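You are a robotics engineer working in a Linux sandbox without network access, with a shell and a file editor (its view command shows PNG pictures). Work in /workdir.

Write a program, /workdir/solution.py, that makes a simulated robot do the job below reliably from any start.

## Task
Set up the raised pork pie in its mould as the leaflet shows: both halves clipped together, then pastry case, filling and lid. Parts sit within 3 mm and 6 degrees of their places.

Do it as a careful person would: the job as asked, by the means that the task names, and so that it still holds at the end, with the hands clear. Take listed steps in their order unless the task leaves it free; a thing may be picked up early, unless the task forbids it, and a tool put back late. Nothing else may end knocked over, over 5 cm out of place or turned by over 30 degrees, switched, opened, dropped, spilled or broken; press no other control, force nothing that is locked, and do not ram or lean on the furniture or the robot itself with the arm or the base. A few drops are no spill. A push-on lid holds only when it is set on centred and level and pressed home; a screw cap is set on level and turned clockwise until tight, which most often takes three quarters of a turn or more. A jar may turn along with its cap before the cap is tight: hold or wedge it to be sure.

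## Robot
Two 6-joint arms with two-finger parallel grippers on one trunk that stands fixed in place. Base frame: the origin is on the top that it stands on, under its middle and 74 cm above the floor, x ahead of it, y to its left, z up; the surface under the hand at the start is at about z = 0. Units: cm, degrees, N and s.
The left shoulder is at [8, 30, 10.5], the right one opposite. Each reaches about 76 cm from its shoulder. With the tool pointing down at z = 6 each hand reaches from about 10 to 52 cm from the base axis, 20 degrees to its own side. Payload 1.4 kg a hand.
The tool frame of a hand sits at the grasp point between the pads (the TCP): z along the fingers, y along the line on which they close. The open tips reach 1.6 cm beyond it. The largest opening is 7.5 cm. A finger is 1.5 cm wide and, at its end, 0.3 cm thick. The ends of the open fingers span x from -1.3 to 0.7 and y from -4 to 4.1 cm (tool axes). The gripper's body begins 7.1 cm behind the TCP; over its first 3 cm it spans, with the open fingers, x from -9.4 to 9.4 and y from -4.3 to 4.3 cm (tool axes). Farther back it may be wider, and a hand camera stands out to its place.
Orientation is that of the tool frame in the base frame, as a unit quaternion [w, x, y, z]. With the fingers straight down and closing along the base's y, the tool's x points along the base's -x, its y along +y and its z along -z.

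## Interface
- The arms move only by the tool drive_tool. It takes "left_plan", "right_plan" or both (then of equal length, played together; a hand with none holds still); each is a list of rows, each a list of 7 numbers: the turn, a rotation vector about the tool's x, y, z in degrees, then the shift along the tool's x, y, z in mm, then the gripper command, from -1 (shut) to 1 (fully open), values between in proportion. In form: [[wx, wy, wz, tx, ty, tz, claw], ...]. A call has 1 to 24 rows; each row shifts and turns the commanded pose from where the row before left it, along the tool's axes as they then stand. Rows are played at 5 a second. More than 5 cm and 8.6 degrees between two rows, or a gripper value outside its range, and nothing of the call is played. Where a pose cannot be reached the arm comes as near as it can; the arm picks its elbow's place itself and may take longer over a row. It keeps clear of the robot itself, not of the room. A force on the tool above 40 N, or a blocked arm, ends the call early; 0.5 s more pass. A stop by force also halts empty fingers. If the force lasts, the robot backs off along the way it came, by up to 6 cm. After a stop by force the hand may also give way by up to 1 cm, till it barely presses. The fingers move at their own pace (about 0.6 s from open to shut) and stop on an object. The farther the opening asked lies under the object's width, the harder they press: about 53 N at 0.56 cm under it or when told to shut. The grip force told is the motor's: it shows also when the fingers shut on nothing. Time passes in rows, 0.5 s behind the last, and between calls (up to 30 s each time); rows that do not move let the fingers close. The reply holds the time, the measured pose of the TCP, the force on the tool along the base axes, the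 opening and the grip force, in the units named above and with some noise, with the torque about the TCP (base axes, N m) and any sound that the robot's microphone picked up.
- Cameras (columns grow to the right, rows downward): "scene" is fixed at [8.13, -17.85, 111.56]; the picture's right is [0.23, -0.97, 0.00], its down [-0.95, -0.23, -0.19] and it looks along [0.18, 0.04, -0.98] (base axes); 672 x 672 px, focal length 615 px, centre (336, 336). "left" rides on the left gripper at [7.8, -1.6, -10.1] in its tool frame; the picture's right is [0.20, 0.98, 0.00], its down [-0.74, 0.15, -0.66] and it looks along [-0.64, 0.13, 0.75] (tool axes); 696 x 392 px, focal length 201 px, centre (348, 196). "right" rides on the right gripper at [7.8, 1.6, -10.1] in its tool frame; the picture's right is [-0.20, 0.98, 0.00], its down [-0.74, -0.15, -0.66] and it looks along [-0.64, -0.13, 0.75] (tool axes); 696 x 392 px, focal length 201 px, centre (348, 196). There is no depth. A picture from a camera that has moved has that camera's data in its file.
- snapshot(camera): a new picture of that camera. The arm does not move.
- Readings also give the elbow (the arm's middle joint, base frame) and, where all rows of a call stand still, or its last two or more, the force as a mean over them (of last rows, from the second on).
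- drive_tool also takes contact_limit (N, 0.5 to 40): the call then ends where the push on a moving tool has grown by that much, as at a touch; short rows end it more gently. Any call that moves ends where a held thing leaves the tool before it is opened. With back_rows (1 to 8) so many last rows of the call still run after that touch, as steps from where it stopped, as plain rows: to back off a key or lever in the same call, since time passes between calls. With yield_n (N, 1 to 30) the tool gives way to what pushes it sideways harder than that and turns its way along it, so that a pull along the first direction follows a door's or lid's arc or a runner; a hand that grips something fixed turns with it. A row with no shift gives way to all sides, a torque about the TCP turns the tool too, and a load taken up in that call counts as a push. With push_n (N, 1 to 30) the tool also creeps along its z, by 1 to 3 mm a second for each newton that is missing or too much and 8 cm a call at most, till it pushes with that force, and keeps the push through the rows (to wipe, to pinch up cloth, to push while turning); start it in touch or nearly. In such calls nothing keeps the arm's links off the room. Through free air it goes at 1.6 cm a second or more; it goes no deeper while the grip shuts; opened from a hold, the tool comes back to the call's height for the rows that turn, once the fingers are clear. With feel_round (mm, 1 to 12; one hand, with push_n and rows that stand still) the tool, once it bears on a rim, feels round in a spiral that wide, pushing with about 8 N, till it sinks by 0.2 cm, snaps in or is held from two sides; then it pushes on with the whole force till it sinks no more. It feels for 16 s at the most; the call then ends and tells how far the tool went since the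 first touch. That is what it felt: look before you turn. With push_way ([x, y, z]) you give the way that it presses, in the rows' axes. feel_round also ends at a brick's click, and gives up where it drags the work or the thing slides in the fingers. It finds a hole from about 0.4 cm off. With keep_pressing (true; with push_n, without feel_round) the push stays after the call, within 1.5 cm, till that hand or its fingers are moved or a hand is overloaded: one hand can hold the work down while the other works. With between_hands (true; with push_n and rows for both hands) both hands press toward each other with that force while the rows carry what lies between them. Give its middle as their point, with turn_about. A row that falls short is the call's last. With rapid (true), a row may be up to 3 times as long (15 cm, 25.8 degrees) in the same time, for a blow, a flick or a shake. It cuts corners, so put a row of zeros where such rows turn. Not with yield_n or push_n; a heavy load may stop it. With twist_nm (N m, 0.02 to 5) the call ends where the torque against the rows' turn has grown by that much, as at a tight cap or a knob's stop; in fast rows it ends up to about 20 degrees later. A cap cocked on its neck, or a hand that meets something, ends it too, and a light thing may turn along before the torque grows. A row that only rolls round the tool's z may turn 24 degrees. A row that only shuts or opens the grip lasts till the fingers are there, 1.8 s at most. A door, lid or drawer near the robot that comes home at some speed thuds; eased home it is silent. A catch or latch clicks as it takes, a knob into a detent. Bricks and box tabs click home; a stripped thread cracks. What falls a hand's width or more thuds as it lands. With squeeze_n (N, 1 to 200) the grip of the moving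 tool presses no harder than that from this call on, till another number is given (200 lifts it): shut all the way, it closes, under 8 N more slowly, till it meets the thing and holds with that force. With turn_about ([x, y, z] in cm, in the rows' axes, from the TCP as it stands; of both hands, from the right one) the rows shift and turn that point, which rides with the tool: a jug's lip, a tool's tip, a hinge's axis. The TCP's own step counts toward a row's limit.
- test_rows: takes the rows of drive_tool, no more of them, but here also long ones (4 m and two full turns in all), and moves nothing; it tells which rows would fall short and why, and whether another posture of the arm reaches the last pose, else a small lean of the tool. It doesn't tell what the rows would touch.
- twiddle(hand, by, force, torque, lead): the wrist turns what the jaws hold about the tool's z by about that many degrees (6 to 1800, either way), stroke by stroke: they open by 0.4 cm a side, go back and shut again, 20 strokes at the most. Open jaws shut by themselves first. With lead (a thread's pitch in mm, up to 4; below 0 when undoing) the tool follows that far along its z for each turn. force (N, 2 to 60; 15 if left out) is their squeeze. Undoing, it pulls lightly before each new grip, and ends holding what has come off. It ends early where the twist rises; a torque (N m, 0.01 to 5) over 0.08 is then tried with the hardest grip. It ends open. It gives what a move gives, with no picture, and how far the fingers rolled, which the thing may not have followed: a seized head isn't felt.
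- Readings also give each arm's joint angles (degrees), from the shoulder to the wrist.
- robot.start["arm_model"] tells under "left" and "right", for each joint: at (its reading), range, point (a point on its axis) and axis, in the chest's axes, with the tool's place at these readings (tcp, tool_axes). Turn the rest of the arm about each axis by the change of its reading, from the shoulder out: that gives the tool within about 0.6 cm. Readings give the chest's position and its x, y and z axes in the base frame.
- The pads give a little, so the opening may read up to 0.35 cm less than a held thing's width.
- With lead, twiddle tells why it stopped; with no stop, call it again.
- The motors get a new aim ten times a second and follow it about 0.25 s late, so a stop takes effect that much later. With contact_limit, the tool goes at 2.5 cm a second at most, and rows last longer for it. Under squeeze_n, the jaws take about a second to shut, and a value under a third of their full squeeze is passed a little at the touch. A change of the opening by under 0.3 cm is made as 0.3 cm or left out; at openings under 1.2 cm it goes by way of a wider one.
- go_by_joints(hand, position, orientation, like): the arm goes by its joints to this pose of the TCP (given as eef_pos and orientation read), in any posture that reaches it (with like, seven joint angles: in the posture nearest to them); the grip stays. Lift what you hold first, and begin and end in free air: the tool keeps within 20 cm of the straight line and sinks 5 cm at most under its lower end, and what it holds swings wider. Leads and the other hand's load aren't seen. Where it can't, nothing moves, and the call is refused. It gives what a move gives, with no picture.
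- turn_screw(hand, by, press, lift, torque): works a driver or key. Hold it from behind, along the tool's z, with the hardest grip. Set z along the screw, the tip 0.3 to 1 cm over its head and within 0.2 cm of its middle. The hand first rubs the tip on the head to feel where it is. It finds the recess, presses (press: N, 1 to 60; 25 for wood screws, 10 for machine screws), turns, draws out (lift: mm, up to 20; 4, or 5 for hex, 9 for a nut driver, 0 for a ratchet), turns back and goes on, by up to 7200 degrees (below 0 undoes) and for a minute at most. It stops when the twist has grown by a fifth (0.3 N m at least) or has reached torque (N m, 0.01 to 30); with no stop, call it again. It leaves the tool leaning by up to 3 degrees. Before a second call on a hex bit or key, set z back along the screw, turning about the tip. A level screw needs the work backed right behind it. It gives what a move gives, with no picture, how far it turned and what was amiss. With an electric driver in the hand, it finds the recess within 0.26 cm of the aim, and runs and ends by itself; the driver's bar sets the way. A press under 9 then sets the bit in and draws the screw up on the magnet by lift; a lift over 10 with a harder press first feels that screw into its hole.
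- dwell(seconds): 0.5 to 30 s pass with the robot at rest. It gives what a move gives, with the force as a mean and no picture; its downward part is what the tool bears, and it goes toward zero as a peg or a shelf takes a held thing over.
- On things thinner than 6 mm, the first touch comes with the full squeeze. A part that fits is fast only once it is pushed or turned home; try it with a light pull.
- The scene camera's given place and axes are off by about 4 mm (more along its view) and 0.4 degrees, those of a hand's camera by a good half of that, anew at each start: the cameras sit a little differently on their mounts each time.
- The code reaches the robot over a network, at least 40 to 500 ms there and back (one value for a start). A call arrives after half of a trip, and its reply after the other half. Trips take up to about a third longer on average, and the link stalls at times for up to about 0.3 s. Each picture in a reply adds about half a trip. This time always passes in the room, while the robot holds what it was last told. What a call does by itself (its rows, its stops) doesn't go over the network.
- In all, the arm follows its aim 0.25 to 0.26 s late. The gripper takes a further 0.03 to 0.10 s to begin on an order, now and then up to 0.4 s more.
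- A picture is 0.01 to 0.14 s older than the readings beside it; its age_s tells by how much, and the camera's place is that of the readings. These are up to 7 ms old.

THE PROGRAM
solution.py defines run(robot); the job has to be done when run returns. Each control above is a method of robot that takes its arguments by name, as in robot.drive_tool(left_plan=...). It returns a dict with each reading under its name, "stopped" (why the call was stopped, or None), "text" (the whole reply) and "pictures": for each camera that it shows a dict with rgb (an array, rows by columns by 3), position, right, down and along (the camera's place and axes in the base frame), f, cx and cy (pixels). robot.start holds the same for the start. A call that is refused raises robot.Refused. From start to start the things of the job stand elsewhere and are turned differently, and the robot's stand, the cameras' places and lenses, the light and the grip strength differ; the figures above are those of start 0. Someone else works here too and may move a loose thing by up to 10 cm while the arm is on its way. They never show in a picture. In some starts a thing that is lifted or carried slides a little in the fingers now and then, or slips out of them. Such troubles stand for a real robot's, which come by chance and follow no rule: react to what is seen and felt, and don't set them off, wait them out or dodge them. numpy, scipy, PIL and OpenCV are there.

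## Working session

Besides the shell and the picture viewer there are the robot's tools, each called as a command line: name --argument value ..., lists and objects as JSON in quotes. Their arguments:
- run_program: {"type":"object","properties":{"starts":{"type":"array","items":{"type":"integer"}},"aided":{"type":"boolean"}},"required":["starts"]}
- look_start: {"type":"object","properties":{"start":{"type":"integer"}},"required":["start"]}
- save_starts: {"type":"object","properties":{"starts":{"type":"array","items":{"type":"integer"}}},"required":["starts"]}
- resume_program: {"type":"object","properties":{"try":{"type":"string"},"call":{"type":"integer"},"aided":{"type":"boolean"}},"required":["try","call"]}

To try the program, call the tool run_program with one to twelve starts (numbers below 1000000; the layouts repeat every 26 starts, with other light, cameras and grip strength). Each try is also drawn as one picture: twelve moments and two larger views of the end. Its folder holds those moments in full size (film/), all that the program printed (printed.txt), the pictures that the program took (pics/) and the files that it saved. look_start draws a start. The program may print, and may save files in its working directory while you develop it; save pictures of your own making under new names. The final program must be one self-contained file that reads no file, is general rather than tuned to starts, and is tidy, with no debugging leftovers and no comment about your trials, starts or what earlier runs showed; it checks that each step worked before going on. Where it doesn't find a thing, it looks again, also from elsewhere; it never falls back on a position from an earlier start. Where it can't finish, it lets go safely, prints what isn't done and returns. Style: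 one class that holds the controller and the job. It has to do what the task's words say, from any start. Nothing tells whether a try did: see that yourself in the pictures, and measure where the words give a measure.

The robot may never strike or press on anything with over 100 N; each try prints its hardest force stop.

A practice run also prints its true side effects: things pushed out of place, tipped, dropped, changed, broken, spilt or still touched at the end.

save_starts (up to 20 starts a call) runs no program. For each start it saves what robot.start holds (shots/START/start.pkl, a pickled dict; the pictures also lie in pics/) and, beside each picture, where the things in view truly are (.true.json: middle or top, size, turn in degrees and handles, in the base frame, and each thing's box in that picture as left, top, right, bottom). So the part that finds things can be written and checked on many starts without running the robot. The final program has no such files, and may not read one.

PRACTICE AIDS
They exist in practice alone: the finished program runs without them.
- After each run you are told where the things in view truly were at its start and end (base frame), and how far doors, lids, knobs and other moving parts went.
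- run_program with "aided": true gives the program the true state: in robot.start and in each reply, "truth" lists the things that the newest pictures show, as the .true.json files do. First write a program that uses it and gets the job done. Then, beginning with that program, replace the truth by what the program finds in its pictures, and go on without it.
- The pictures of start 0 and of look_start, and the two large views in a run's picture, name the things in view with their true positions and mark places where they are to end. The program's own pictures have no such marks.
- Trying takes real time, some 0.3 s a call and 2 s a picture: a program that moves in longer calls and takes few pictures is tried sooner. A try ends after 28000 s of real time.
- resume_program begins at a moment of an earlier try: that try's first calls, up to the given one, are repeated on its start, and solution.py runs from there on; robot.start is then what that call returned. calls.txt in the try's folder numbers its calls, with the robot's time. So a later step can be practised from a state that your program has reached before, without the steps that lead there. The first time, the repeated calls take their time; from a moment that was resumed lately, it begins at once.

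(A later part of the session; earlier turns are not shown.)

```bash
cd /workdir; cat src/g_job.py
```

```text
    # ------------------------------------------------------------ handling

    def approach(self, part):
        """Brings a hand over a part, and gives the take; or finds the part in place after all."""
        take = self.choose_take(part)
        for _ in range(4):
            hand, hover = self.lookout(part, take)
            self.park(self.other(hand))
            hand.opening = 7.5
            self.travel(hand, hover)
            self.inspect(hand, part)
            take = None if self.is_seated(part) else self.choose_take(part)
            if not take and self.is_down(part):
                part.placed = True
            if part.placed:
                return None
            if not take:
                self.give_up_on(part, 'cannot be reached')
            gap, angle = apart(hover, self.lookout(part, take)[1])
            if take.hand is hand and gap < 3.5 and angle < 35:
                hand.opening = take.grip.opening
                self.tried_grips.append(take.grip)
                return take
        raise Setback(f'the {part.kind.name} keeps moving')

    def pick(self, part, take):
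        """Takes a part and lifts it."""
        hand = take.hand
        for height in (3, 0):
            goal = within_reach(hand.arm, self.backed_off(part.pose @ take.on_part, height), 0)
            self.glide(hand, goal, pace=1.2)
            before = part.pose
            self.look(hand, self.on_its_own(part))
            if part.support < SURE or apart(before, part.pose)[0] > 1:
                raise Setback(f'the {part.kind.name} is not where it was')
        self.settle(hand, part.pose @ take.on_part, (0.2, 0.2))
        self.look(hand, self.on_its_own(part))
        if apart(hand.pose, part.pose @ take.on_part)[0] > 0.9:
            raise Setback('the hand cannot be lined up')
        self.close_on(hand, part, take.grip)
        self.glide(hand, within_reach(hand.arm, self.backed_off(hand.pose, 3), 0), pace=0.8)
        self.look(hand)

    def close_on(self, hand, part, grip):
        """Shuts the fingers, which centre the part between them, and checks their width."""
        sort = part.kind
        off = inv(hand.pose) @ part.pose @ grip.pose
        self.set_fingers(hand, 0, rows=8, squeeze_n=sort.squeeze)
        if not 0.68 * grip.width < hand.width < grip.width + 0.45:
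            raise Setback(f'the fingers missed the {sort.name}')
        hand.part, hand.grip, hand.mesh, hand.support = part, grip, sort.mesh, 0
        hand.sunk = hand.bumped = part.put_in = False
        hand.hold = hand.grasp = (frame(off[:3, 3] * (1, 0, 1), rotvec(off) * (0, 1, 0))
                                  @ inv(grip.pose))

    def let_go(self, hand, extra=1.2):
        """Opens the fingers a little round the part; higher up, if a rim is in their way."""
        self.leave_hand(hand)
        opening = min(max(hand.width, hand.grip.width) + extra, 7.5)
        self.set_fingers(hand, opening, rows=3)
        for _ in range(3):
            if hand.width < opening - 0.35:
                self.set_fingers(hand, hand.width - 0.4, rows=3)
                self.dip(hand, -0.6)
                self.set_fingers(hand, opening, rows=3)

    def line_up(self, hand, goal, tolerance, away=UP, moves=6):
        """Steers the tool to the pose that `goal` gives, looking after each move."""
        for _ in range(moves):
            if norm(self.misses(hand, hand.pose, goal(), tolerance)).max() < 1:
                return
            if norm(self.misses(hand, hand.pose, goal(), (0.5, 0.5))).max() > 1:
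                self.glide(hand, goal(), pace=0.8)
            else:
                self.settle(hand, goal(), tolerance, away)
            self.watch_mould(hand)
        if norm(self.misses(hand, hand.pose, goal(), tolerance)).max() > 4:
            raise Setback('the hand cannot be lined up')

    def height_over(self, hand, goal):
        """How far the held part's foot is above where it would be with the tool at the goal."""
        return (self.key_points(hand, hand.pose) - self.key_points(hand, goal))[:4, 2].mean()

    def put_aside(self, hand):
        """Stands the held part on the board, to be taken in another way, or else puts it back."""
        part = hand.part
        release = self.good_stopover(part, hand, hand.grip, hand.hold)
        if release is None:
            release = part.pose
        self.travel(hand, within_reach(hand.arm, shift(z=2.5) @ release @ inv(hand.hold)))
        self.look(hand)
        self.glide(hand, within_reach(hand.arm, shift(z=0.7) @ release @ inv(hand.hold), 0), pace=0.6)
        self.look(hand)
        points = apply(hand.pose @ hand.hold, part.kind.points)
        by_its_ends = abs(hand.pose[2, 1]) > 0.6
        gap = 0.15 if by_its_ends else 0.3 if part.kind is FILLING else -0.05
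        self.dip(hand, (points[:, 2] - self.ground(points)).min() - gap)
        if by_its_ends:
            self.let_go(hand, 0.7)
            self.glide(hand, within_reach(hand.arm, self.drawn_back(hand.pose), 0), pace=0.4)
        else:
            self.let_go(hand)
        part.pose = self.at_rest(part.kind, levelled(part.pose, 0) if tilt(part.pose) < 45 else part.pose)
        self.glide(hand, within_reach(hand.arm, shift(z=3.5) @ hand.pose), pace=1)

    def slide_in(self, hand, tool):
        """Feels for the plate beside a half's place, then swings the half in by the wrist."""
        outward = (tool() @ hand.hold)[:3, 1]
        self.line_up(hand, lambda: self.short_of(hand, tool(z=0.6), -0.7 * outward, WRIST),
                     (0.25, 0.15), outward + UP)
        self.dip(hand, self.height_over(hand, tool()) + 0.25)
        floor = self.height_over(hand, tool())
        self.dip(hand, -0.2)
        for press in (0.05, 0.15, 0.25):
            goal = tool(y=-press - 0.1 * len(self.placed(HALF)), z=floor + 0.2)
            self.nudge(hand, self.best_turn(hand, goal, (0.1, 0.5), [WRIST]), outward, free=False)
            self.watch_mould(hand)
            flanges = apply(inv(tool() @ hand.hold) @ hand.pose @ hand.hold, [(6, 0, 0), (-6, 0, 0)])
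            if flanges[:, 1].max() < 0.13 and abs(flanges[:, 0].mean()) < 0.2:
                break
        self.dip(hand, max(0.15, self.height_over(hand, tool(z=floor)) + 0.1), run_up=0)

    def lower_in(self, hand, tool):
        """Finds the mouth of the held part's place with a short dip, then takes it down."""
        sort = hand.part.kind
        out, probe = 0.25 * (sort is CLIP), sort.mouth - 0.6
        for x, y in ((0, 0), (0, 0), (0.12, 0), (-0.12, 0), (0, 0.1), (0, -0.1)):
            self.line_up(hand, lambda: self.short_of(hand, tool(out + x, y, sort.mouth), -0.6 * UP,
                                                     SHOULDER), (sort.leeway, 0.2))
            self.dip(hand, self.height_over(hand, tool(z=probe)))
            hand.bumped = True
            self.watch_mould(hand)
            if self.height_over(hand, tool(z=probe)) < 0.3:
                break
            self.dip(hand, -0.7)
            self.watch_mould(hand)
        else:
            raise Setback(f'the {sort.name} does not go in')
        hand.sunk, drop = True, self.drop_of(hand)
        for height in np.linspace(probe, drop, 1 + max(1, round((probe - drop) / 1.8)))[1:]:
            self.glide(hand, tool(out, 0, height), pace=0.4, free=False)
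            self.watch_mould(hand)
            if self.height_over(hand, tool(z=height)) > 0.5:
                raise Setback(f'the {sort.name} sticks on its way down')

    @staticmethod
    def drop_of(hand):
        """How high over its place the held part is trimmed: the fingers stay out of any rim."""
        sort = hand.part.kind
        if sort not in (CASE, FILLING):
            return sort.drop
        return sort.mouth + 0.4 - apply(inv(hand.hold), FINGERTIPS)[:, 2].min()

    def held_place(self, hand, x=0.0, z=0.0):
        """The tool's pose with the held part so far from the leaflet's place for it."""
        place = self.place_near(hand.part.kind, hand.pose @ hand.hold)
        return place @ shift(x, 0, z) @ inv(hand.hold)

    def trim(self, hand):
        """Steers a part that is all but down by the wrist alone, which shoves nothing far.

        A clip is pushed a little too far inward, so that the flanges stop it.
        """
        for _ in range(5):
            goal = self.held_place(hand, -0.08 * (hand.part.kind is CLIP), self.drop_of(hand))
            if self.height_over(hand, goal) < -0.2:
                self.dip(hand, self.height_over(hand, goal))
            elif norm(self.misses(hand, hand.pose, goal, (0.11, 9))).max() > 1:
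                turn = self.best_turn(hand, goal, (0.1, 1), [WRIST])
                self.nudge(hand, turn, away=None, free=False, run_up=0)
            else:
                return
            self.watch_mould(hand)

    def seat(self, hand, planned):
        """Carries the held part to its place."""
        part, sort = hand.part, hand.part.kind

        def tool(x=0.0, y=0.0, z=0.0):
            seat = min(self.seats(part), key=lambda seat: apart(seat, planned)[1])
            return seat @ shift(x, y, z) @ inv(hand.hold)

        def above():
            pose = tool(y=1.1, z=6.4) if sort is HALF else tool(z=sort.mouth + 1.5)
            return within_reach(hand.arm, pose)

        self.travel(hand, above())
        self.watch_mould(hand, anew=True)
        if self.base.support < SURE:
            self.survey()
            self.travel(hand, above())
            self.watch_mould(hand, anew=True)
        self.line_up(hand, above, (0.4, 0.5) if sort is HALF else (1, 1))
        if sort is HALF:
            self.slide_in(hand, tool)
        else:
            self.lower_in(hand, tool)

    def true_up(self, part, take):
        """Shuts the fingers just where a part belongs, which pushes it there from close by."""
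        hand = take.hand

        def goal():
            return self.place_near(part.kind, part.pose) @ take.on_part

        for height in (3, 0):
            self.glide(hand, within_reach(hand.arm, self.backed_off(goal(), height), 0), pace=1)
            self.watch_mould(hand)
        self.line_up(hand, goal, (0.1, 0.25))
        self.close_on(hand, part, take.grip)
        hand.sunk = True
        self.watch_mould(hand)

    def leave_in_place(self, hand):
        """Lets go of a part that is in its place, and checks it and the parts before it."""
        part, sort = hand.part, hand.part.kind
        if sort is not HALF:
            self.trim(hand)
        if sort in (CLIP, LID):
            self.dip(hand, max(0.1, self.height_over(hand, self.held_place(hand)) + 0.05), run_up=0)
        self.let_go(hand)
        if sort is LID:  # its soft chimney may have sat nearer to one finger; both now centre it
            for opening in (hand.grip.width + 0.05, hand.opening):
                self.set_fingers(hand, opening, rows=5)
        part.pose, part.put_in = levelled(part.pose, self.place_near(sort, part.pose)[2, 3]), True
        self.glide(hand, within_reach(hand.arm, self.backed_off(hand.pose, 4), 0), pace=1)
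        view = self.inspect(hand, part)
        for other in self.placed(HALF) + self.placed(CLIP):
            self.check_unmoved(view, other)
        if not self.is_seated(part):
            print('The {} is {:.1f} cm and {:.0f} degrees off its place.'.format(
                sort.name, *self.misfit(part)))
            part.doubts += 1

    def check_unmoved(self, view, part):
        """Has a placed part looked at again if it seems to have been pushed away."""
        self.focus(view, [part])
        found = self.seated_fit(view, part)
        if found.support > 0.35 and found.shown > 0.3:
            part.pose = found.pose
            if not self.is_near_place(part, (0.35 + 0.1 * part.doubts, 6)):
                part.placed, part.doubts = False, part.doubts + 1

    def is_seated(self, part):
        """Counts a part as placed if it is near enough; each correction makes it more lenient."""
        leniency = 1 + 0.25 * max(0, part.doubts - 1)
        if self.is_near_place(part, leniency * np.array(part.kind.tolerance)):
            part.placed, self.tried_grips = True, []
        return part.placed

    # ------------------------------------------------------------ the steps

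    def get_bearings(self):
        """Finds the board roughly, to move the arms clear of it, and then again in full view."""
        view = self.scene_view(anew=True)
        for hand in self.hands:
            self.choose_berth(hand, view)
            self.park(hand)
        self.scene_view(anew=True)

    def survey(self):
        for hand in self.hands:
            self.park(hand)
        self.take_stock(self.scene_view())

    def hunches(self, part):
        """Where to look first for a missing part: where it left the hand, and at the mould."""
        poses = self.seats(part) if part.put_in or part.kind in FOODS else []
        if part.left_at is not None:
            fallen = self.at_rest(part.kind, levelled(part.left_at, 0))
            poses.insert(len(poses) * (norm((fallen - self.base.pose)[:2, 3]) < 6), fallen)
        return [pose for pose in poses if not self.is_mirage(part.kind, pose)]

    def hunt(self, part):
        """Looks for a missing part with the arms elsewhere: from above, and from the hands."""
        for hand, bearing in itertools.product(self.hands, (0, -50, 50)):
            self.park(self.other(hand))
            self.travel(hand, within_reach(hand.arm, shift(z=4) @ self.beside_foot(hand, bearing)))
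            self.take_stock(self.scene_view())
            if part.pose is None:
                found = self.search(self.look(hand), part, hand.pose[:3, 3], 25)
                part.pose = found.pose if found and found.rating >= 0.4 else None
            if part.pose is not None:
                return
        self.mirages.clear()
        if part is not self.base and part.put_in:
            print(f'The {part.kind.name} was let go in its place, and shows nowhere else.')
            part.pose, part.placed, part.doubts = self.seats(part)[0], True, 2
        raise Setback(f'the {part.kind.name} is not in sight')

    def to_do(self):
        return [part for part in self.parts if not part.placed]

    def next_part(self):
        """The first part that is not in place, or its twin while that one gives trouble."""
        twins = [part for part in self.to_do() if part.kind is self.to_do()[0].kind]
        return min(twins, key=lambda part: part.tries // 4)

    def empty_hands(self):
        for hand in self.hands:
            if hand.part:
                self.put_aside(hand)

    def step(self):
        """Takes the next part to its place, or to where it can be taken there from."""
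        self.empty_hands()
        self.survey()
        if not self.to_do():
            return
        part = self.next_part()
        if self.base.pose is None:
            self.hunt(self.base)
        if part.pose is None:
            part.pose = next(iter(self.hunches(part)), None)
        if part.pose is None:
            self.hunt(part)
        take = self.approach(part)
        if take and self.is_down(part):
            self.true_up(part, take)
            self.leave_in_place(take.hand)
        elif take:
            self.pick(part, take)
            if take.seat is not None:
                self.fit_in(take)

    def fit_in(self, take):
        """Seats the held part. A mishap may shift halves that are not yet held by the case."""
        try:
            self.seat(take.hand, take.seat)
        except Setback:
            if not self.placed(CASE) and norm((take.hand.pose - self.base.pose)[:2, 3]) < 10:
                for half in self.placed(HALF):
                    half.placed = False
            raise
        self.leave_in_place(take.hand)

    def back_off(self):
        """Lifts the hands clear after a setback."""
        for hand in self.hands:
            if not hand.part and hand.opening == 0:
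                self.set_fingers(hand, hand.width + 1.2)
            if hand.pose[2, 3] < 14:
                way = UP if abs(hand.pose[2, 1]) > 0.6 else self.way_out(hand.pose)
                lifted = frame((6 if hand.part else 4) * way) @ hand.pose
                self.glide(hand, within_reach(hand.arm, lifted, 0), pace=0.8)
            hand.sunk = False

    def set_down(self):
        """Lowers what is still held straight down, as far as there is room, and lets it go."""
        for hand in self.hands:
            if hand.part:
                obstacles, goal = self.obstacles(hand), hand.pose
                while min(self.load_clearance(hand.mesh, goal @ hand.hold, obstacles),
                          self.clearance(hand, goal, hand.width + 1.2, obstacles)) > 0.4:
                    goal = shift(z=-0.2) @ goal
                self.glide(hand, within_reach(hand.arm, goal, 0), pace=0.8)
                self.let_go(hand)
        self.back_off()

    def attempt(self, action):
        """Does something; after a setback, backs off and gives False."""
        try:
            action()
            return True
        except Setback as setback:
            print(f'Setback: {setback}.')
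            if action != self.back_off:
                self.attempt(self.back_off)
            return False

    def insist(self, action):
        return any(self.attempt(action) for _ in range(3))

    def run(self):
        self.insist(self.get_bearings)
        while self.board is not None and self.to_do() and self.next_part().tries < 12:
            self.next_part().tries += 1
            self.attempt(self.step)
            if not self.to_do():
                self.insist(self.survey)
        if self.board is not None and self.to_do():
            if not self.insist(self.empty_hands):
                self.insist(self.set_down)
            self.insist(self.survey)
        left = ', '.join(part.kind.name for part in self.to_do())
        print(f'Not in place: {left}.' if left else 'The pie is set up.')


def run(robot):
    PieMaker(robot).run()
```

```bash
cd /workdir; cat src/d_see.py
```

```text
# ---------------------------------------------------------------- the job

PEGS = [shift(-13, -9.5, BOARD_TOP), shift(13, -9.5, BOARD_TOP)]  # on the board, as the clips stand
PLATE, BOSS, REST = 0.3, 0.4, 0.8  # heights of the base's plate, the boss on it and the lid's rest
LID_REST = shift(20, -0.5, BOARD_TOP + REST)
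BOARD_POINTS = np.vstack([surface_points(solid(*pieces), spacing) for spacing, pieces in [
    (0.5, [block(x - 0.4, x + 0.4, -9.8, -9.2, 1.5, 3.5) for x in (-13, 13)]),
    (0.8, [[oval(3.6, 2.2, z, 12) + (20, -0.5, 0) for z in (1.5, 2.3)]]),
    (0.8, [block(-28, 28, y, y + 0.01, 1.49, 1.5) for y in (-14, 14)]),
    (0.8, [block(x, x + 0.01, -14, 14, 1.49, 1.5) for x in (-28, 28)])]])
POLE_POINTS, FOOT_POINTS, LINK_POINTS = (surface_points(cover, 2.0)
                                         for cover in (POLE, FOOT_COVER, LINK_COVER))
FOODS = (CASE, FILLING, LID)
PLACES = {HALF.name: shift(z=PLATE), CLIP.name: shift(x=6.15, z=PLATE),  # on the base, or opposite
          CASE.name: shift(z=PLATE + BOSS), FILLING.name: shift(z=PLATE + BOSS + 0.5),
          LID.name: shift(z=PLATE + BOSS + 5.6 - LID.mouth)}
RESTING = (0.6, 0.6, 0.03, 0.4, 0.4, 8)  # spreads of a pose: cm along and degrees about x, y, z
CLOSE = (0.3, 0.3, 0.04, 1, 1, 4)
LOOSE = (0.3, 0.3, 0.3, 4, 4, 4)
ASKEW = (1, 1, 1, 12, 12, 12)
FLAT = (0.3, 0.3, 0.01, 0.05, 0.05, 3)
TURNING = (0.3, 0.3, 0.01, 0.05, 0.05, 10)
WIDE = (0.6, 0.6, 0.01, 0.05, 0.05, 5)
SNUG = (0.04, 0.04, 0.01, 0.05, 0.05, 0.5)
FIXED = np.full(6, 1e-3)
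SURE, LIKELY = 0.3, 0.37  # ratings from which a thing counts as seen: where expected, and anywhere
NEAR, FAR, EXACT = (3, 2, 1.5, 1, 1, 1), (8, 6, 4, 3, 2, 1.5, 1, 1, 1), (1.5, 1, 1)  # edge searches, px


class Setback(Exception):
    """A step did not work; the job looks again and goes on from what it finds."""


class PieMaker:
    """Drives the two arms and does the job."""

    def __init__(self, robot):
        self.robot = robot
        self.gains = {camera: white_balance(picture['rgb'])
                      for camera, picture in robot.start['pictures'].items()}
        self.hands = [self.new_hand(side) for side in ('right', 'left')]
        self.board = None
        self.tried_grips = []  # on the part that is next
        self.mirages = []  # (kind, place) of what a closer look did not bear out
        self.base = Record(kind=BASE, pose=None, placed=False)
        self.parts = [Record(kind=sort, pose=None, placed=False, tries=0, doubts=0, dropped=False,
                             put_in=False, left_at=None, fell=None)
                      for sort in (HALF, HALF, CLIP, CLIP, CASE, FILLING, LID)]

    def new_hand(self, side):
        """An arm's state. True joints = read + offset; read joints settle at aim + sag."""
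        start = self.robot.start
        hand = Record(side=side, arm=arm_geometry(start, side), offset=np.zeros(6), sag=np.zeros(6),
                      usual_sag=np.zeros(6), opening=7.5, part=None, sunk=False, bumped=False,
                      mounts=[], sightings=[])
        self.take_readings(hand, start)
        hand.aim = hand.read.copy()
        camera = view_of(start['pictures'][side], self.gains[side])
        hand.mount = hand.given_mount = inv(hand.pose) @ camera.pose
        return hand

    def other(self, hand):
        return self.hands[hand is self.hands[0]]

    def take_readings(self, hand, reply):
        pose = frame(reply[hand.side + '_eef_pos'])
        pose[:3, :3] = Rotation.from_quat(np.roll(reply[hand.side + '_orientation'], -1)).as_matrix()
        hand.read = joints_for(hand.arm, pose)
        hand.pose = tool_at(hand.arm, hand.read + hand.offset)
        hand.width = reply[hand.side + '_gripper_width']
        hand.force = np.array(reply[hand.side + '_force'])

    # ------------------------------------------------------------ seeing

    def snapshot(self, camera):
        return view_of(self.robot.snapshot(camera=camera)['pictures'][camera], self.gains[camera])

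    def ground(self, points):
        """Height of the table, the board, the lid's rest or the base under each point."""
        heights = BOARD_TOP * (np.abs(apply(inv(self.board), points)[..., :2]) < (28, 14)).all(-1)
        heights += REST * (norm(apply(inv(self.board @ LID_REST), points)[..., :2] / (3.6, 2.2)) < 1)
        if self.base.pose is not None:
            on_base = apply(inv(self.base.pose), points)[..., :2]
            heights += PLATE * (np.abs(on_base) < (8, 4.5)).all(-1)
            heights += BOSS * (norm(on_base / (4.3, 2.9)) < 1)
        return heights

    def standing(self, leave_out=()):
        """The parts that are known and not in a hand."""
        return [part for part in [self.base] + self.parts if part.pose is not None
                and not any(part is other for other in [*leave_out, *(h.part for h in self.hands)])]

    def robot_covers(self, looking=None):
        """Rough shapes of the arms and the camera's pole, for what they hide."""
        covers = [(POLE, np.eye(4))]
        for hand in self.hands:
            covers += self.arm_covers(hand, hand.read + hand.offset)[:2 if hand is looking else None]
        return covers

    def arm_covers(self, hand, joints):
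        upper, fore, _, tool = links_at(hand.arm, joints)
        return ([(FOOT_COVER, frame(hand.arm.foot)), (LINK_COVER, upper), (LINK_COVER, fore)]
                + [(mesh, tool @ at) for mesh, at in self.hand_covers(hand)])

    @staticmethod
    def hand_covers(hand):
        return [(HAND_COVER, np.eye(4))] + [(cover, shift(y=side * (hand.width / 2 - 0.05)))
                                            for side, cover in FINGER_COVERS.items()]

    def focus(self, view, parts):
        """Lets all but these parts count as hiding what is behind them."""
        view.blockers = view.covers + [(part.kind.mesh, part.pose) for part in self.standing(parts)]
        view.mask = None

    def find_board(self, view):
        """The red board's pose from a picture, or None."""
        red = cv2.morphologyEx((is_red(view.image) > 0.9).astype(np.uint8), cv2.MORPH_OPEN,
                               np.ones((7, 7)))
        count, labels, stats, _ = cv2.connectedComponentsWithStats(red)
        if count < 2:
            return None
        areas = stats[1:, cv2.CC_STAT_AREA]
        rows, columns = np.nonzero(np.isin(labels, 1 + np.flatnonzero(areas > 0.06 * areas.max())))
        rays = np.c_[(np.c_[columns, rows] - view.centre) / view.focal, np.ones(len(rows))]
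        rays = rays @ view.pose[:3, :3].T
        points = view.pose[:3, 3] + rays * (BOARD_TOP - view.pose[2, 3]) / rays[:, 2:]
        centre, size, angle = cv2.minAreaRect(points[:, :2].astype(np.float32))
        angle = (angle + 90 * (size[0] < size[1])) % 180 - 180
        guesses = [frame((*centre, 0), (0, 0, angle + turn)) @ shift(x=x, y=y) for turn in (0, -4, 4)
                   for x in (0, max(size) / 2 - 28, 28 - max(size) / 2)
                   for y in (0, min(size) / 2 - 14, 14 - min(size) / 2)]
        bodies = [body(BOARD_ROUGH, guess, (3, 3, 1, 0.3, 0.3, 5)) for guess in guesses]
        for one in bodies:
            fit(view, [one], (8, 6, 4, 3, 2, 1.5))
        best = max(bodies, key=lambda one: one.support)
        return levelled(best.pose, 0) if best.support > 0.25 else None

    def register(self, view, unsure):
        """Corrects the camera's pose by the board; gives the board's fit."""
        self.focus(view, [self.base] if self.base.pose is not None else [])
        reaches = np.maximum(2.5, unsure * np.array([16, 12, 9, 6, 4, 3]))
        fit(view, [body(BOARD_ROUGH, self.board, FIXED)], reaches, view.camera)
        board = body(BOARD, self.board, FIXED)
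        fit(view, [board], (2, 1.5, 1), view.camera)
        return board

    def pin_down(self, view):
        """The board's long edges leave the camera free along them; the mould pins it down."""
        marks = [self.base] + [part for part in self.parts if part.placed]
        self.focus(view, marks)
        found, tries = view.pose, []
        for along in np.arange(-3, 3.1, 0.6):
            view.pose = view.camera.pose = frame(along * self.board[:3, 0]) @ found
            bodies = [body(part.kind.mesh, part.pose, SNUG) for part in marks]
            bodies.append(body(BOARD, self.board, FIXED))
            fit(view, bodies, (4, 2.5, 1.5, 1), view.camera)
            merit = sum((one.agreement - 0.25).sum() for one in bodies)
            tries.append((merit - 3 * apart(found, view.pose)[0] ** 2, view.pose))
        view.pose = view.camera.pose = max(tries, key=lambda entry: entry[0])[1]

    def follow(self, view, parts, doubt, searches):
        """Fits parts along with the board and the camera, by the best of some edge searches."""
        self.focus(view, parts)
        start, tries = view.pose, []
        for reaches in searches:
            view.pose = view.camera.pose = start
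            bodies = [body(part.kind.mesh, part.pose, doubt) for part in parts]
            bodies.append(body(BOARD, self.board, FIXED))
            fit(view, bodies, reaches, view.camera)
            tries.append((sum(one.support for one in bodies), view.pose, bodies))
        _, view.pose, bodies = max(tries, key=lambda entry: entry[0])
        view.camera.pose = view.pose
        for part, found in zip(parts, bodies):
            part.support, part.shown = found.support, found.shown
            if found.support > 0.25 and found.shown > 0.12:
                self.relocate(part, found.pose)

    def relocate(self, part, pose):
        """Notes a new pose of a thing. What is on the base goes with it."""
        if part is self.base and part.pose is not None:
            for other in self.standing([part]):
                if other.placed or self.is_down(other):
                    other.pose = pose @ inv(part.pose) @ other.pose
        part.pose = pose

    def scene_view(self, anew=False):
        view = self.snapshot('scene')
        view.blockers = view.covers = self.robot_covers()
        if anew:
            board = self.find_board(view)
            if board is None:
                raise Setback('the board is not in sight')
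            self.board = board
        view.camera = body(BOARD, view.pose, (0.7, 0.7, 0.7, 0.5, 0.5, 0.5), view.pose)
        self.register(view, 0.4)
        return view

    def at_rest(self, sort, pose):
        """Where a thing that is let down at this pose comes to rest."""
        if sort is BASE:
            return levelled(pose, BOARD_TOP)
        for turn in range(5):
            if is_flat(pose):
                pose = laid_flat(pose, apply(pose, sort.centre))
            points = apply(pose, sort.points)
            ground = self.ground(points)
            lifts = ground - points[:, 2]
            pose = shift(z=lifts.max()) @ pose
            if turn == 4 or (is_flat(pose) and np.ptp(ground) == 0):
                break
            centre = apply(pose, sort.centre)
            planes = ConvexHull(np.c_[points[:, :2] - centre[:2], lifts][lifts > lifts.max() - 2],
                                qhull_options='QJ').equations
            planes = planes[planes[:, 2] > 0.8]
            normal = planes[np.argmin(-planes[:, 3] / planes[:, 2]), :3] if len(planes) else UP
            if normal[2] > 0.9999:
                break
            pose = swung(pose, centre, UP, normal)
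        return pose @ sort.flips[-1] if pose[2, 2] < -0.5 else pose

    def resting_fit(self, view, sort, guesses):
        """The best fit of a resting thing near one of the guesses, also tipped over the edge."""
        poses = []
        for guess in guesses:
            centre = apply(guess, sort.centre)
            flat = laid_flat(guess, centre)
            place = apply(inv(self.board), centre)[:2]
            outward = self.board[:3, :2] @ (np.sign(place) * (np.abs(place) > (26.5, 12.5)))
            for start in (flat, guess, frame(outward) @ flat, frame(-outward) @ flat):
                pose = self.at_rest(sort, start)
                if all(np.dot(apart(pose, other), (2, 0.25)) > 1 for other in poses):
                    poses.append(pose)
        fits = sorted((rated_fit(view, sort, pose, RESTING, 0.7) for pose in poses),
                      key=lambda found: -found.rating)
        poses = [self.at_rest(sort, found.pose) for found in fits[:3]]
        return max((rated_fit(view, sort, pose, FLAT if is_flat(pose) else CLOSE, 0.35)
                    for pose in poses), key=lambda found: found.rating)

    def search(self, view, part, centre, radius):
        """Looks for a part all round a point; gives its best fit, or None."""
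        spots = apply(self.board, [(3.625 * x, 3.75 * y, 0) for x in range(-14, 15)
                                   for y in range(-8, 5)])
        spots = spots[(spots[:, 0] > 8) & (np.abs(spots - centre)[:, :2] < radius + 2).all(1)]
        spots[:, 2] = self.ground(spots)
        self.focus(view, [part])
        spots = spots[in_sight(view, spots + (0, 0, 3), view.covers)]
        if not len(spots):
            return None
        view.mask, best = unexplained(view, view.blockers, self.board), None
        for spacing in (3.6, 1.2):
            guesses = likely_poses(view, part.kind, spots, spacing, self.at_rest,
                                   8 if radius > 8 else 4)
            guesses = [pose for pose in guesses if not self.is_mirage(part.kind, pose)]
            if not guesses:
                break
            found = self.resting_fit(view, part.kind, guesses)
            best = found if not best or found.rating > best.rating else best
            if best.rating > 0.55:
                break
            spots = np.vstack([apply(pose, part.kind.centre) + square_grid(1.2, 1.2)
                               for pose in guesses[:3 if radius > 8 else 1]])
            spots[:, 2] = self.ground(spots)
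        return best

    def is_mirage(self, sort, pose):
        return any(other is sort and norm(apply(pose, sort.centre) - place) < 2.5
                   for other, place in self.mirages)

    def first_guess(self, part):
        """Where the board has a place for a part, else None."""
        if part.kind is CLIP:
            return self.board @ PEGS[part is self.parts[3]]
        if part.kind is LID:
            return self.board @ LID_REST
        return self.board @ shift(z=BOARD_TOP) if part.kind is BASE else None

    def take_stock(self, view):
        """Checks everything in a picture, and searches for what is missing."""
        loose = [part for part in [self.base] + self.to_do()[::-1]
                 if not self.is_down(part) and not any(part is hand.part for hand in self.hands)]
        missing = []
        for part in loose:
            guess = part.pose if part.pose is not None else self.first_guess(part)
            self.focus(view, [part])
            found = guess is not None and rated_fit(view, part.kind, guess, RESTING, 0.4)
            if found and found.rating >= SURE:
                if part.pose is None or apart(part.pose, found.pose)[0] > 0.8:
                    self.relocate(part, found.pose)
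            elif part.pose is None or found.shown > 0.7:
                missing.append(part)
                if part is not self.base:
                    part.pose = None
        for part in missing:
            found = self.search(view, part, self.board[:3, 3], 44)
            if found and found.rating >= LIKELY:
                self.relocate(part, found.pose)
        for part in self.parts:
            if part.placed and part.kind is not FILLING and part.doubts < 2:
                self.check_stay(view, part)

    def check_stay(self, view, part):
        """Has a placed part looked at again if it shows better somewhere else."""
        self.focus(view, [part])
        here = rated_fit(view, part.kind, part.pose, FLAT, 0.2)
        stray = self.search(view, part, part.pose[:3, 3], 14) if here.support < 0.55 else None
        if (stray and stray.rating > max(0.4, 1.2 * here.support)
                and norm(apply(stray.pose - part.pose, part.kind.centre)) > 1):
            print(f'The {part.kind.name} seems to have left its place.')
            part.placed, part.doubts = False, part.doubts + 1

    def look(self, hand, *stages):
        """Takes a picture from a hand, and updates the hand and what it holds.

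        Each stage, given as (parts, doubt, searches), then updates the poses of those parts.
        """
        view = self.snapshot(hand.side)
        view.pose = hand.pose @ hand.mount
        view.covers = self.robot_covers(looking=hand)
        if hand.part is None and hand.width > 5 and len(hand.mounts) < 5:
            self.calibrate_mount(hand, view)
        view.riders = [(mesh, inv(hand.mount) @ at) for mesh, at in self.hand_covers(hand)]
        if hand.part:
            self.check_hold(hand, view)
            view.riders.append((hand.mesh, inv(hand.mount) @ hand.hold))
        moved = np.abs(hand.read - hand.sightings[-1][0]).max() if hand.sightings else math.inf
        unsure = 0.25 + 0.75 * ramp(moved, 3, 40)
        view.camera = body(BOARD, view.pose, unsure * np.array([1, 1, 1, 3.5, 3.5, 3.5]),
                           hand.pose @ shift(z=-13))
        support = self.register(view, unsure).support
        if unsure > 0.5 and self.base.pose is not None and norm((hand.pose - self.base.pose)[:2, 3]) < 11:
            self.pin_down(view)
        for parts, doubt, searches in stages:
            if parts:
                self.follow(view, parts, doubt, searches)
        self.locate(hand, view.pose @ inv(hand.mount))
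        if support > SURE:
            error = (hand.pose - tool_at(hand.arm, hand.read))[:3, 3]
            hand.sightings.append((hand.read, hand.offset, error))
        return view

    @staticmethod
    def locate(hand, pose):
        """Notes where the tool truly is."""
        hand.pose, hand.offset = pose, joints_for(hand.arm, pose) - hand.read

    def watch_mould(self, hand, anew=False):
        """Looks from a hand at the base, and at the halves and the case if they are on it."""
        self.look(hand, ([self.base], WIDE, [NEAR, FAR]) if anew else ([self.base], FLAT, [NEAR]),
                  ([self.base] + self.placed(HALF) + self.placed(CASE), SNUG, [EXACT]))

    @staticmethod
    def on_its_own(part):
        """The stage of a look that follows one loose part."""
        return [part], FLAT if is_flat(part.pose) else CLOSE, [NEAR, FAR]

    def calibrate_mount(self, hand, view):
        """Finds where the camera sits on the hand from the outlines of the open fingers."""
        view.pose = hand.given_mount
        fingers = [body(FINGERS[side], shift(y=side * hand.width / 2), FIXED)
                   for side in (1, -1)]
        view.blockers = [(HAND_COVER, shift(z=1.9))]
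        fit(view, fingers, (4, 3, 2, 1.5, 1, 1),
            body(BOARD, view.pose, (0.15, 0.1, 0.3, 0.1, 0.1, 0.1), view.pose))
        if min(finger.support for finger in fingers) > 0.4:
            hand.mounts.append(view.pose[:3, 3])
            hand.mount = hand.given_mount.copy()
            hand.mount[:3, 3] = np.median(hand.mounts, axis=0)
        view.pose = hand.pose @ hand.mount

    def check_hold(self, hand, view):
        """Measures how the part sits in the fingers, where it may have twisted or slid down."""
        sort, pads = hand.part.kind, hand.pose @ shift(x=-0.5, z=0.8)
        view.blockers = [(part.kind.mesh, part.pose) for part in self.standing()]
        if sort.squeeze < 10:
            hand.mesh = squashed(sort.mesh, hand.grasp[1, :3], (hand.width + 0.08) / hand.grip.width)

        def attempt(origin, drop=0.0, swing=0.0, roll=0.0, twist=(0, 0, 0)):
            slide = frame(-drop * self.way_out(hand.pose)) @ pads @ spin(y=swing) @ inv(pads)
            slide = turned_about(slide, pads[:3, 3], roll * self.way_out(hand.pose))
            held = body(hand.mesh, slide @ origin.guess, sort.play, pads,
                        start=pads @ spin(*twist) @ inv(pads) @ slide @ origin.pose)
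            fit(view, [held], (2.5, 1.5, 1, 1))
            held.slip = origin.slip + abs(drop) + abs(swing) / 4 + abs(roll) / 8
            strain = rotvec(inv(pads) @ held.pose @ inv(held.guess) @ pads) / sort.play[3:]
            telling = 0.15 + ramp(np.abs(held.rates[:, 2]), 1, 6)
            held.merit = (telling @ (held.agreement - 0.2) * (0.93 if held.slip else 1)
                          - 0.8 * held.slip - 0.3 * strain @ strain)
            return held

        def best(origin, changes):
            return max([origin] + [attempt(origin, **change) for change in changes],
                       key=lambda held: held.merit)

        drops = [dict(drop=drop) for drop in (-0.3, 0.25, -0.6, 0.5, 0.75, 1, 1.25, 1.5, 1.8)]
        twists = [dict(twist=sign * turn) for turn in np.diag(sort.play[3:]) for sign in (1.3, -1.3)]
        if sort in (CASE, FILLING):
            twists += [dict(roll=-5.5), dict(roll=5.5)]
        held = attempt(Record(guess=hand.pose @ hand.grasp, pose=hand.pose @ hand.hold, slip=0))
        held = best(held, twists if hand.sunk else twists + drops)
        if (hand.bumped or held.slip) and not hand.sunk and sort is not FILLING:
            held = best(held, [dict(swing=swing, drop=drop) for swing in (-12, -8, -4, 4, 8, 12)
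                               for drop in (0, -0.3)])
        held = best(held, twists if hand.sunk else twists + drops[:2])
        hand.support = held.support
        if held.support > 0.2:
            hand.hold, hand.grasp = inv(hand.pose) @ held.pose, inv(hand.pose) @ held.guess

    def is_near_place(self, part, limits):
        return (part is not self.base and part.pose is not None and self.base.pose is not None
                and np.less(self.misfit(part), limits).all())

    def is_at_mould(self, part):
        return self.is_near_place(part, (6, 45) if part.kind in FOODS else (3, 25))

    def is_down(self, part):
        """Whether a part has gone into its place, even if it is a little off."""
        return self.is_near_place(part, (0.7, 10))

    def seated_fit(self, view, part):
        """The best fit of a part that is in its place, where it is half hidden, or perched above."""
        sort, place = part.kind, self.place_near(part.kind, part.pose)

        def best(starts, doubt, reach):
            fits = [rated_fit(view, sort, start, doubt, reach) for start in starts]
            return max(fits, key=lambda found: found.support * found.tinted)

        starts = [place @ shift(x, y) for x, y in ((0, 0), (0.3, 0), (-0.3, 0), (0, 0.3), (0, -0.3))]
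        down = best([levelled(part.pose, place[2, 3]), *starts], FLAT, 0.2)
        perched = best([part.pose] + [shift(z=up) @ down.pose for up in (0.7, 1.5, 2.5)], LOOSE, 0.4)
        found = perched if perched.support > max(1.3 * down.support, 0.42) else down
        found.rating = (found.support + sort.allowance) * found.tinted ** 2
        return found

    def askew_fit(self, view, part):
        """The best fit of a part that has fallen onto the mould and is caught on its rim."""
        sort, place = part.kind, self.place_near(part.kind, part.pose)
        middle = apply(place, sort.mesh.middle)
        starts = [frame(aside + up * UP) @ turned_about(place, middle, turn)
                  for aside in square_grid(1.5, 1.5) for up in np.arange(1, sort.mouth + 1.1, 1.4)
                  for turn in square_grid(18, 18)]
        for doubt, reach, count in ((ASKEW, 0.9, 16), (ASKEW, 0.7, 5), (LOOSE, 0.4, 1)):
            fits = sorted((rated_fit(view, sort, start, doubt, reach) for start in starts),
                          key=lambda found: -found.rating)
            starts = [found.pose for found in fits[:count]]
        return fits[0]

    def facing_fit(self, view, part, pose):
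        """The best fit of a clip, whose outline is much the same however it is turned."""
        known = self.first_guess(part) if part.left_at is None else part.left_at

        def merit(found):
            gap, angle = apart(known, found.pose)
            return found.support + clip_looks(view, found.pose) + 0.15 * (gap < 1 and angle < 15)

        if tilt(pose) < 45:
            turn = heading(known) - heading(pose)
            poses = [pose @ spin(z=turn + yaw) for yaw in range(0, 360, 20)]
        else:
            poses = [pose @ end @ spin(z=roll) for end in (np.eye(4), shift(z=5.6) @ spin(y=180))
                     for roll in range(0, 360, 90)]
            poses = [shift(z=apply(pose, CLIP.mesh.corners)[:, 2].min()
                           - apply(other, CLIP.mesh.corners)[:, 2].min()) @ other for other in poses]
        return max((rated_fit(view, CLIP, other, TURNING, 0.3) for other in poses), key=merit)

    def inspect(self, hand, part):
        """Finds a part in a close picture, also if it has been moved or has fallen."""
        sort = part.kind
        at_mould = self.is_at_mould(part) and (part.put_in or sort is not HALF)
        view = self.look(hand, ([self.base] if at_mould else [], FLAT, [NEAR, FAR]))
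        self.focus(view, [part])
        found = first = (self.seated_fit(view, part) if at_mould
                         else self.resting_fit(view, sort, [part.pose]))
        searches = [(0.5, lambda: self.search(view, part, part.pose[:3, 3], 3)),
                    (0.4, lambda: rated_fit(view, sort, part.pose, LOOSE, 0.6)),
                    (0.5, lambda: at_mould and sort in FOODS and self.askew_fit(view, part)),
                    (0.4, lambda: self.search(view, part, part.pose[:3, 3], 12))]
        for enough, search in searches:
            other = found.rating < enough and search()
            if other and other.rating > 1.15 * found.rating:
                found = other
        if found.rating < SURE:
            self.give_up_on(part, 'is not where it was')
        part.pose = found.pose
        if found is not first or not at_mould:
            if sort is CLIP:
                part.pose = self.facing_fit(view, part, part.pose).pose
            self.follow(view, *self.on_its_own(part))
            self.locate(hand, view.pose @ inv(hand.mount))
        return view

    def give_up_on(self, part, reason):
        """Drops what was taken for a part, so that the next search looks elsewhere first."""
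        self.mirages.append((part.kind, apply(part.pose, part.kind.centre)))
        part.pose = None
        raise Setback(f'the {part.kind.name} {reason}')
```

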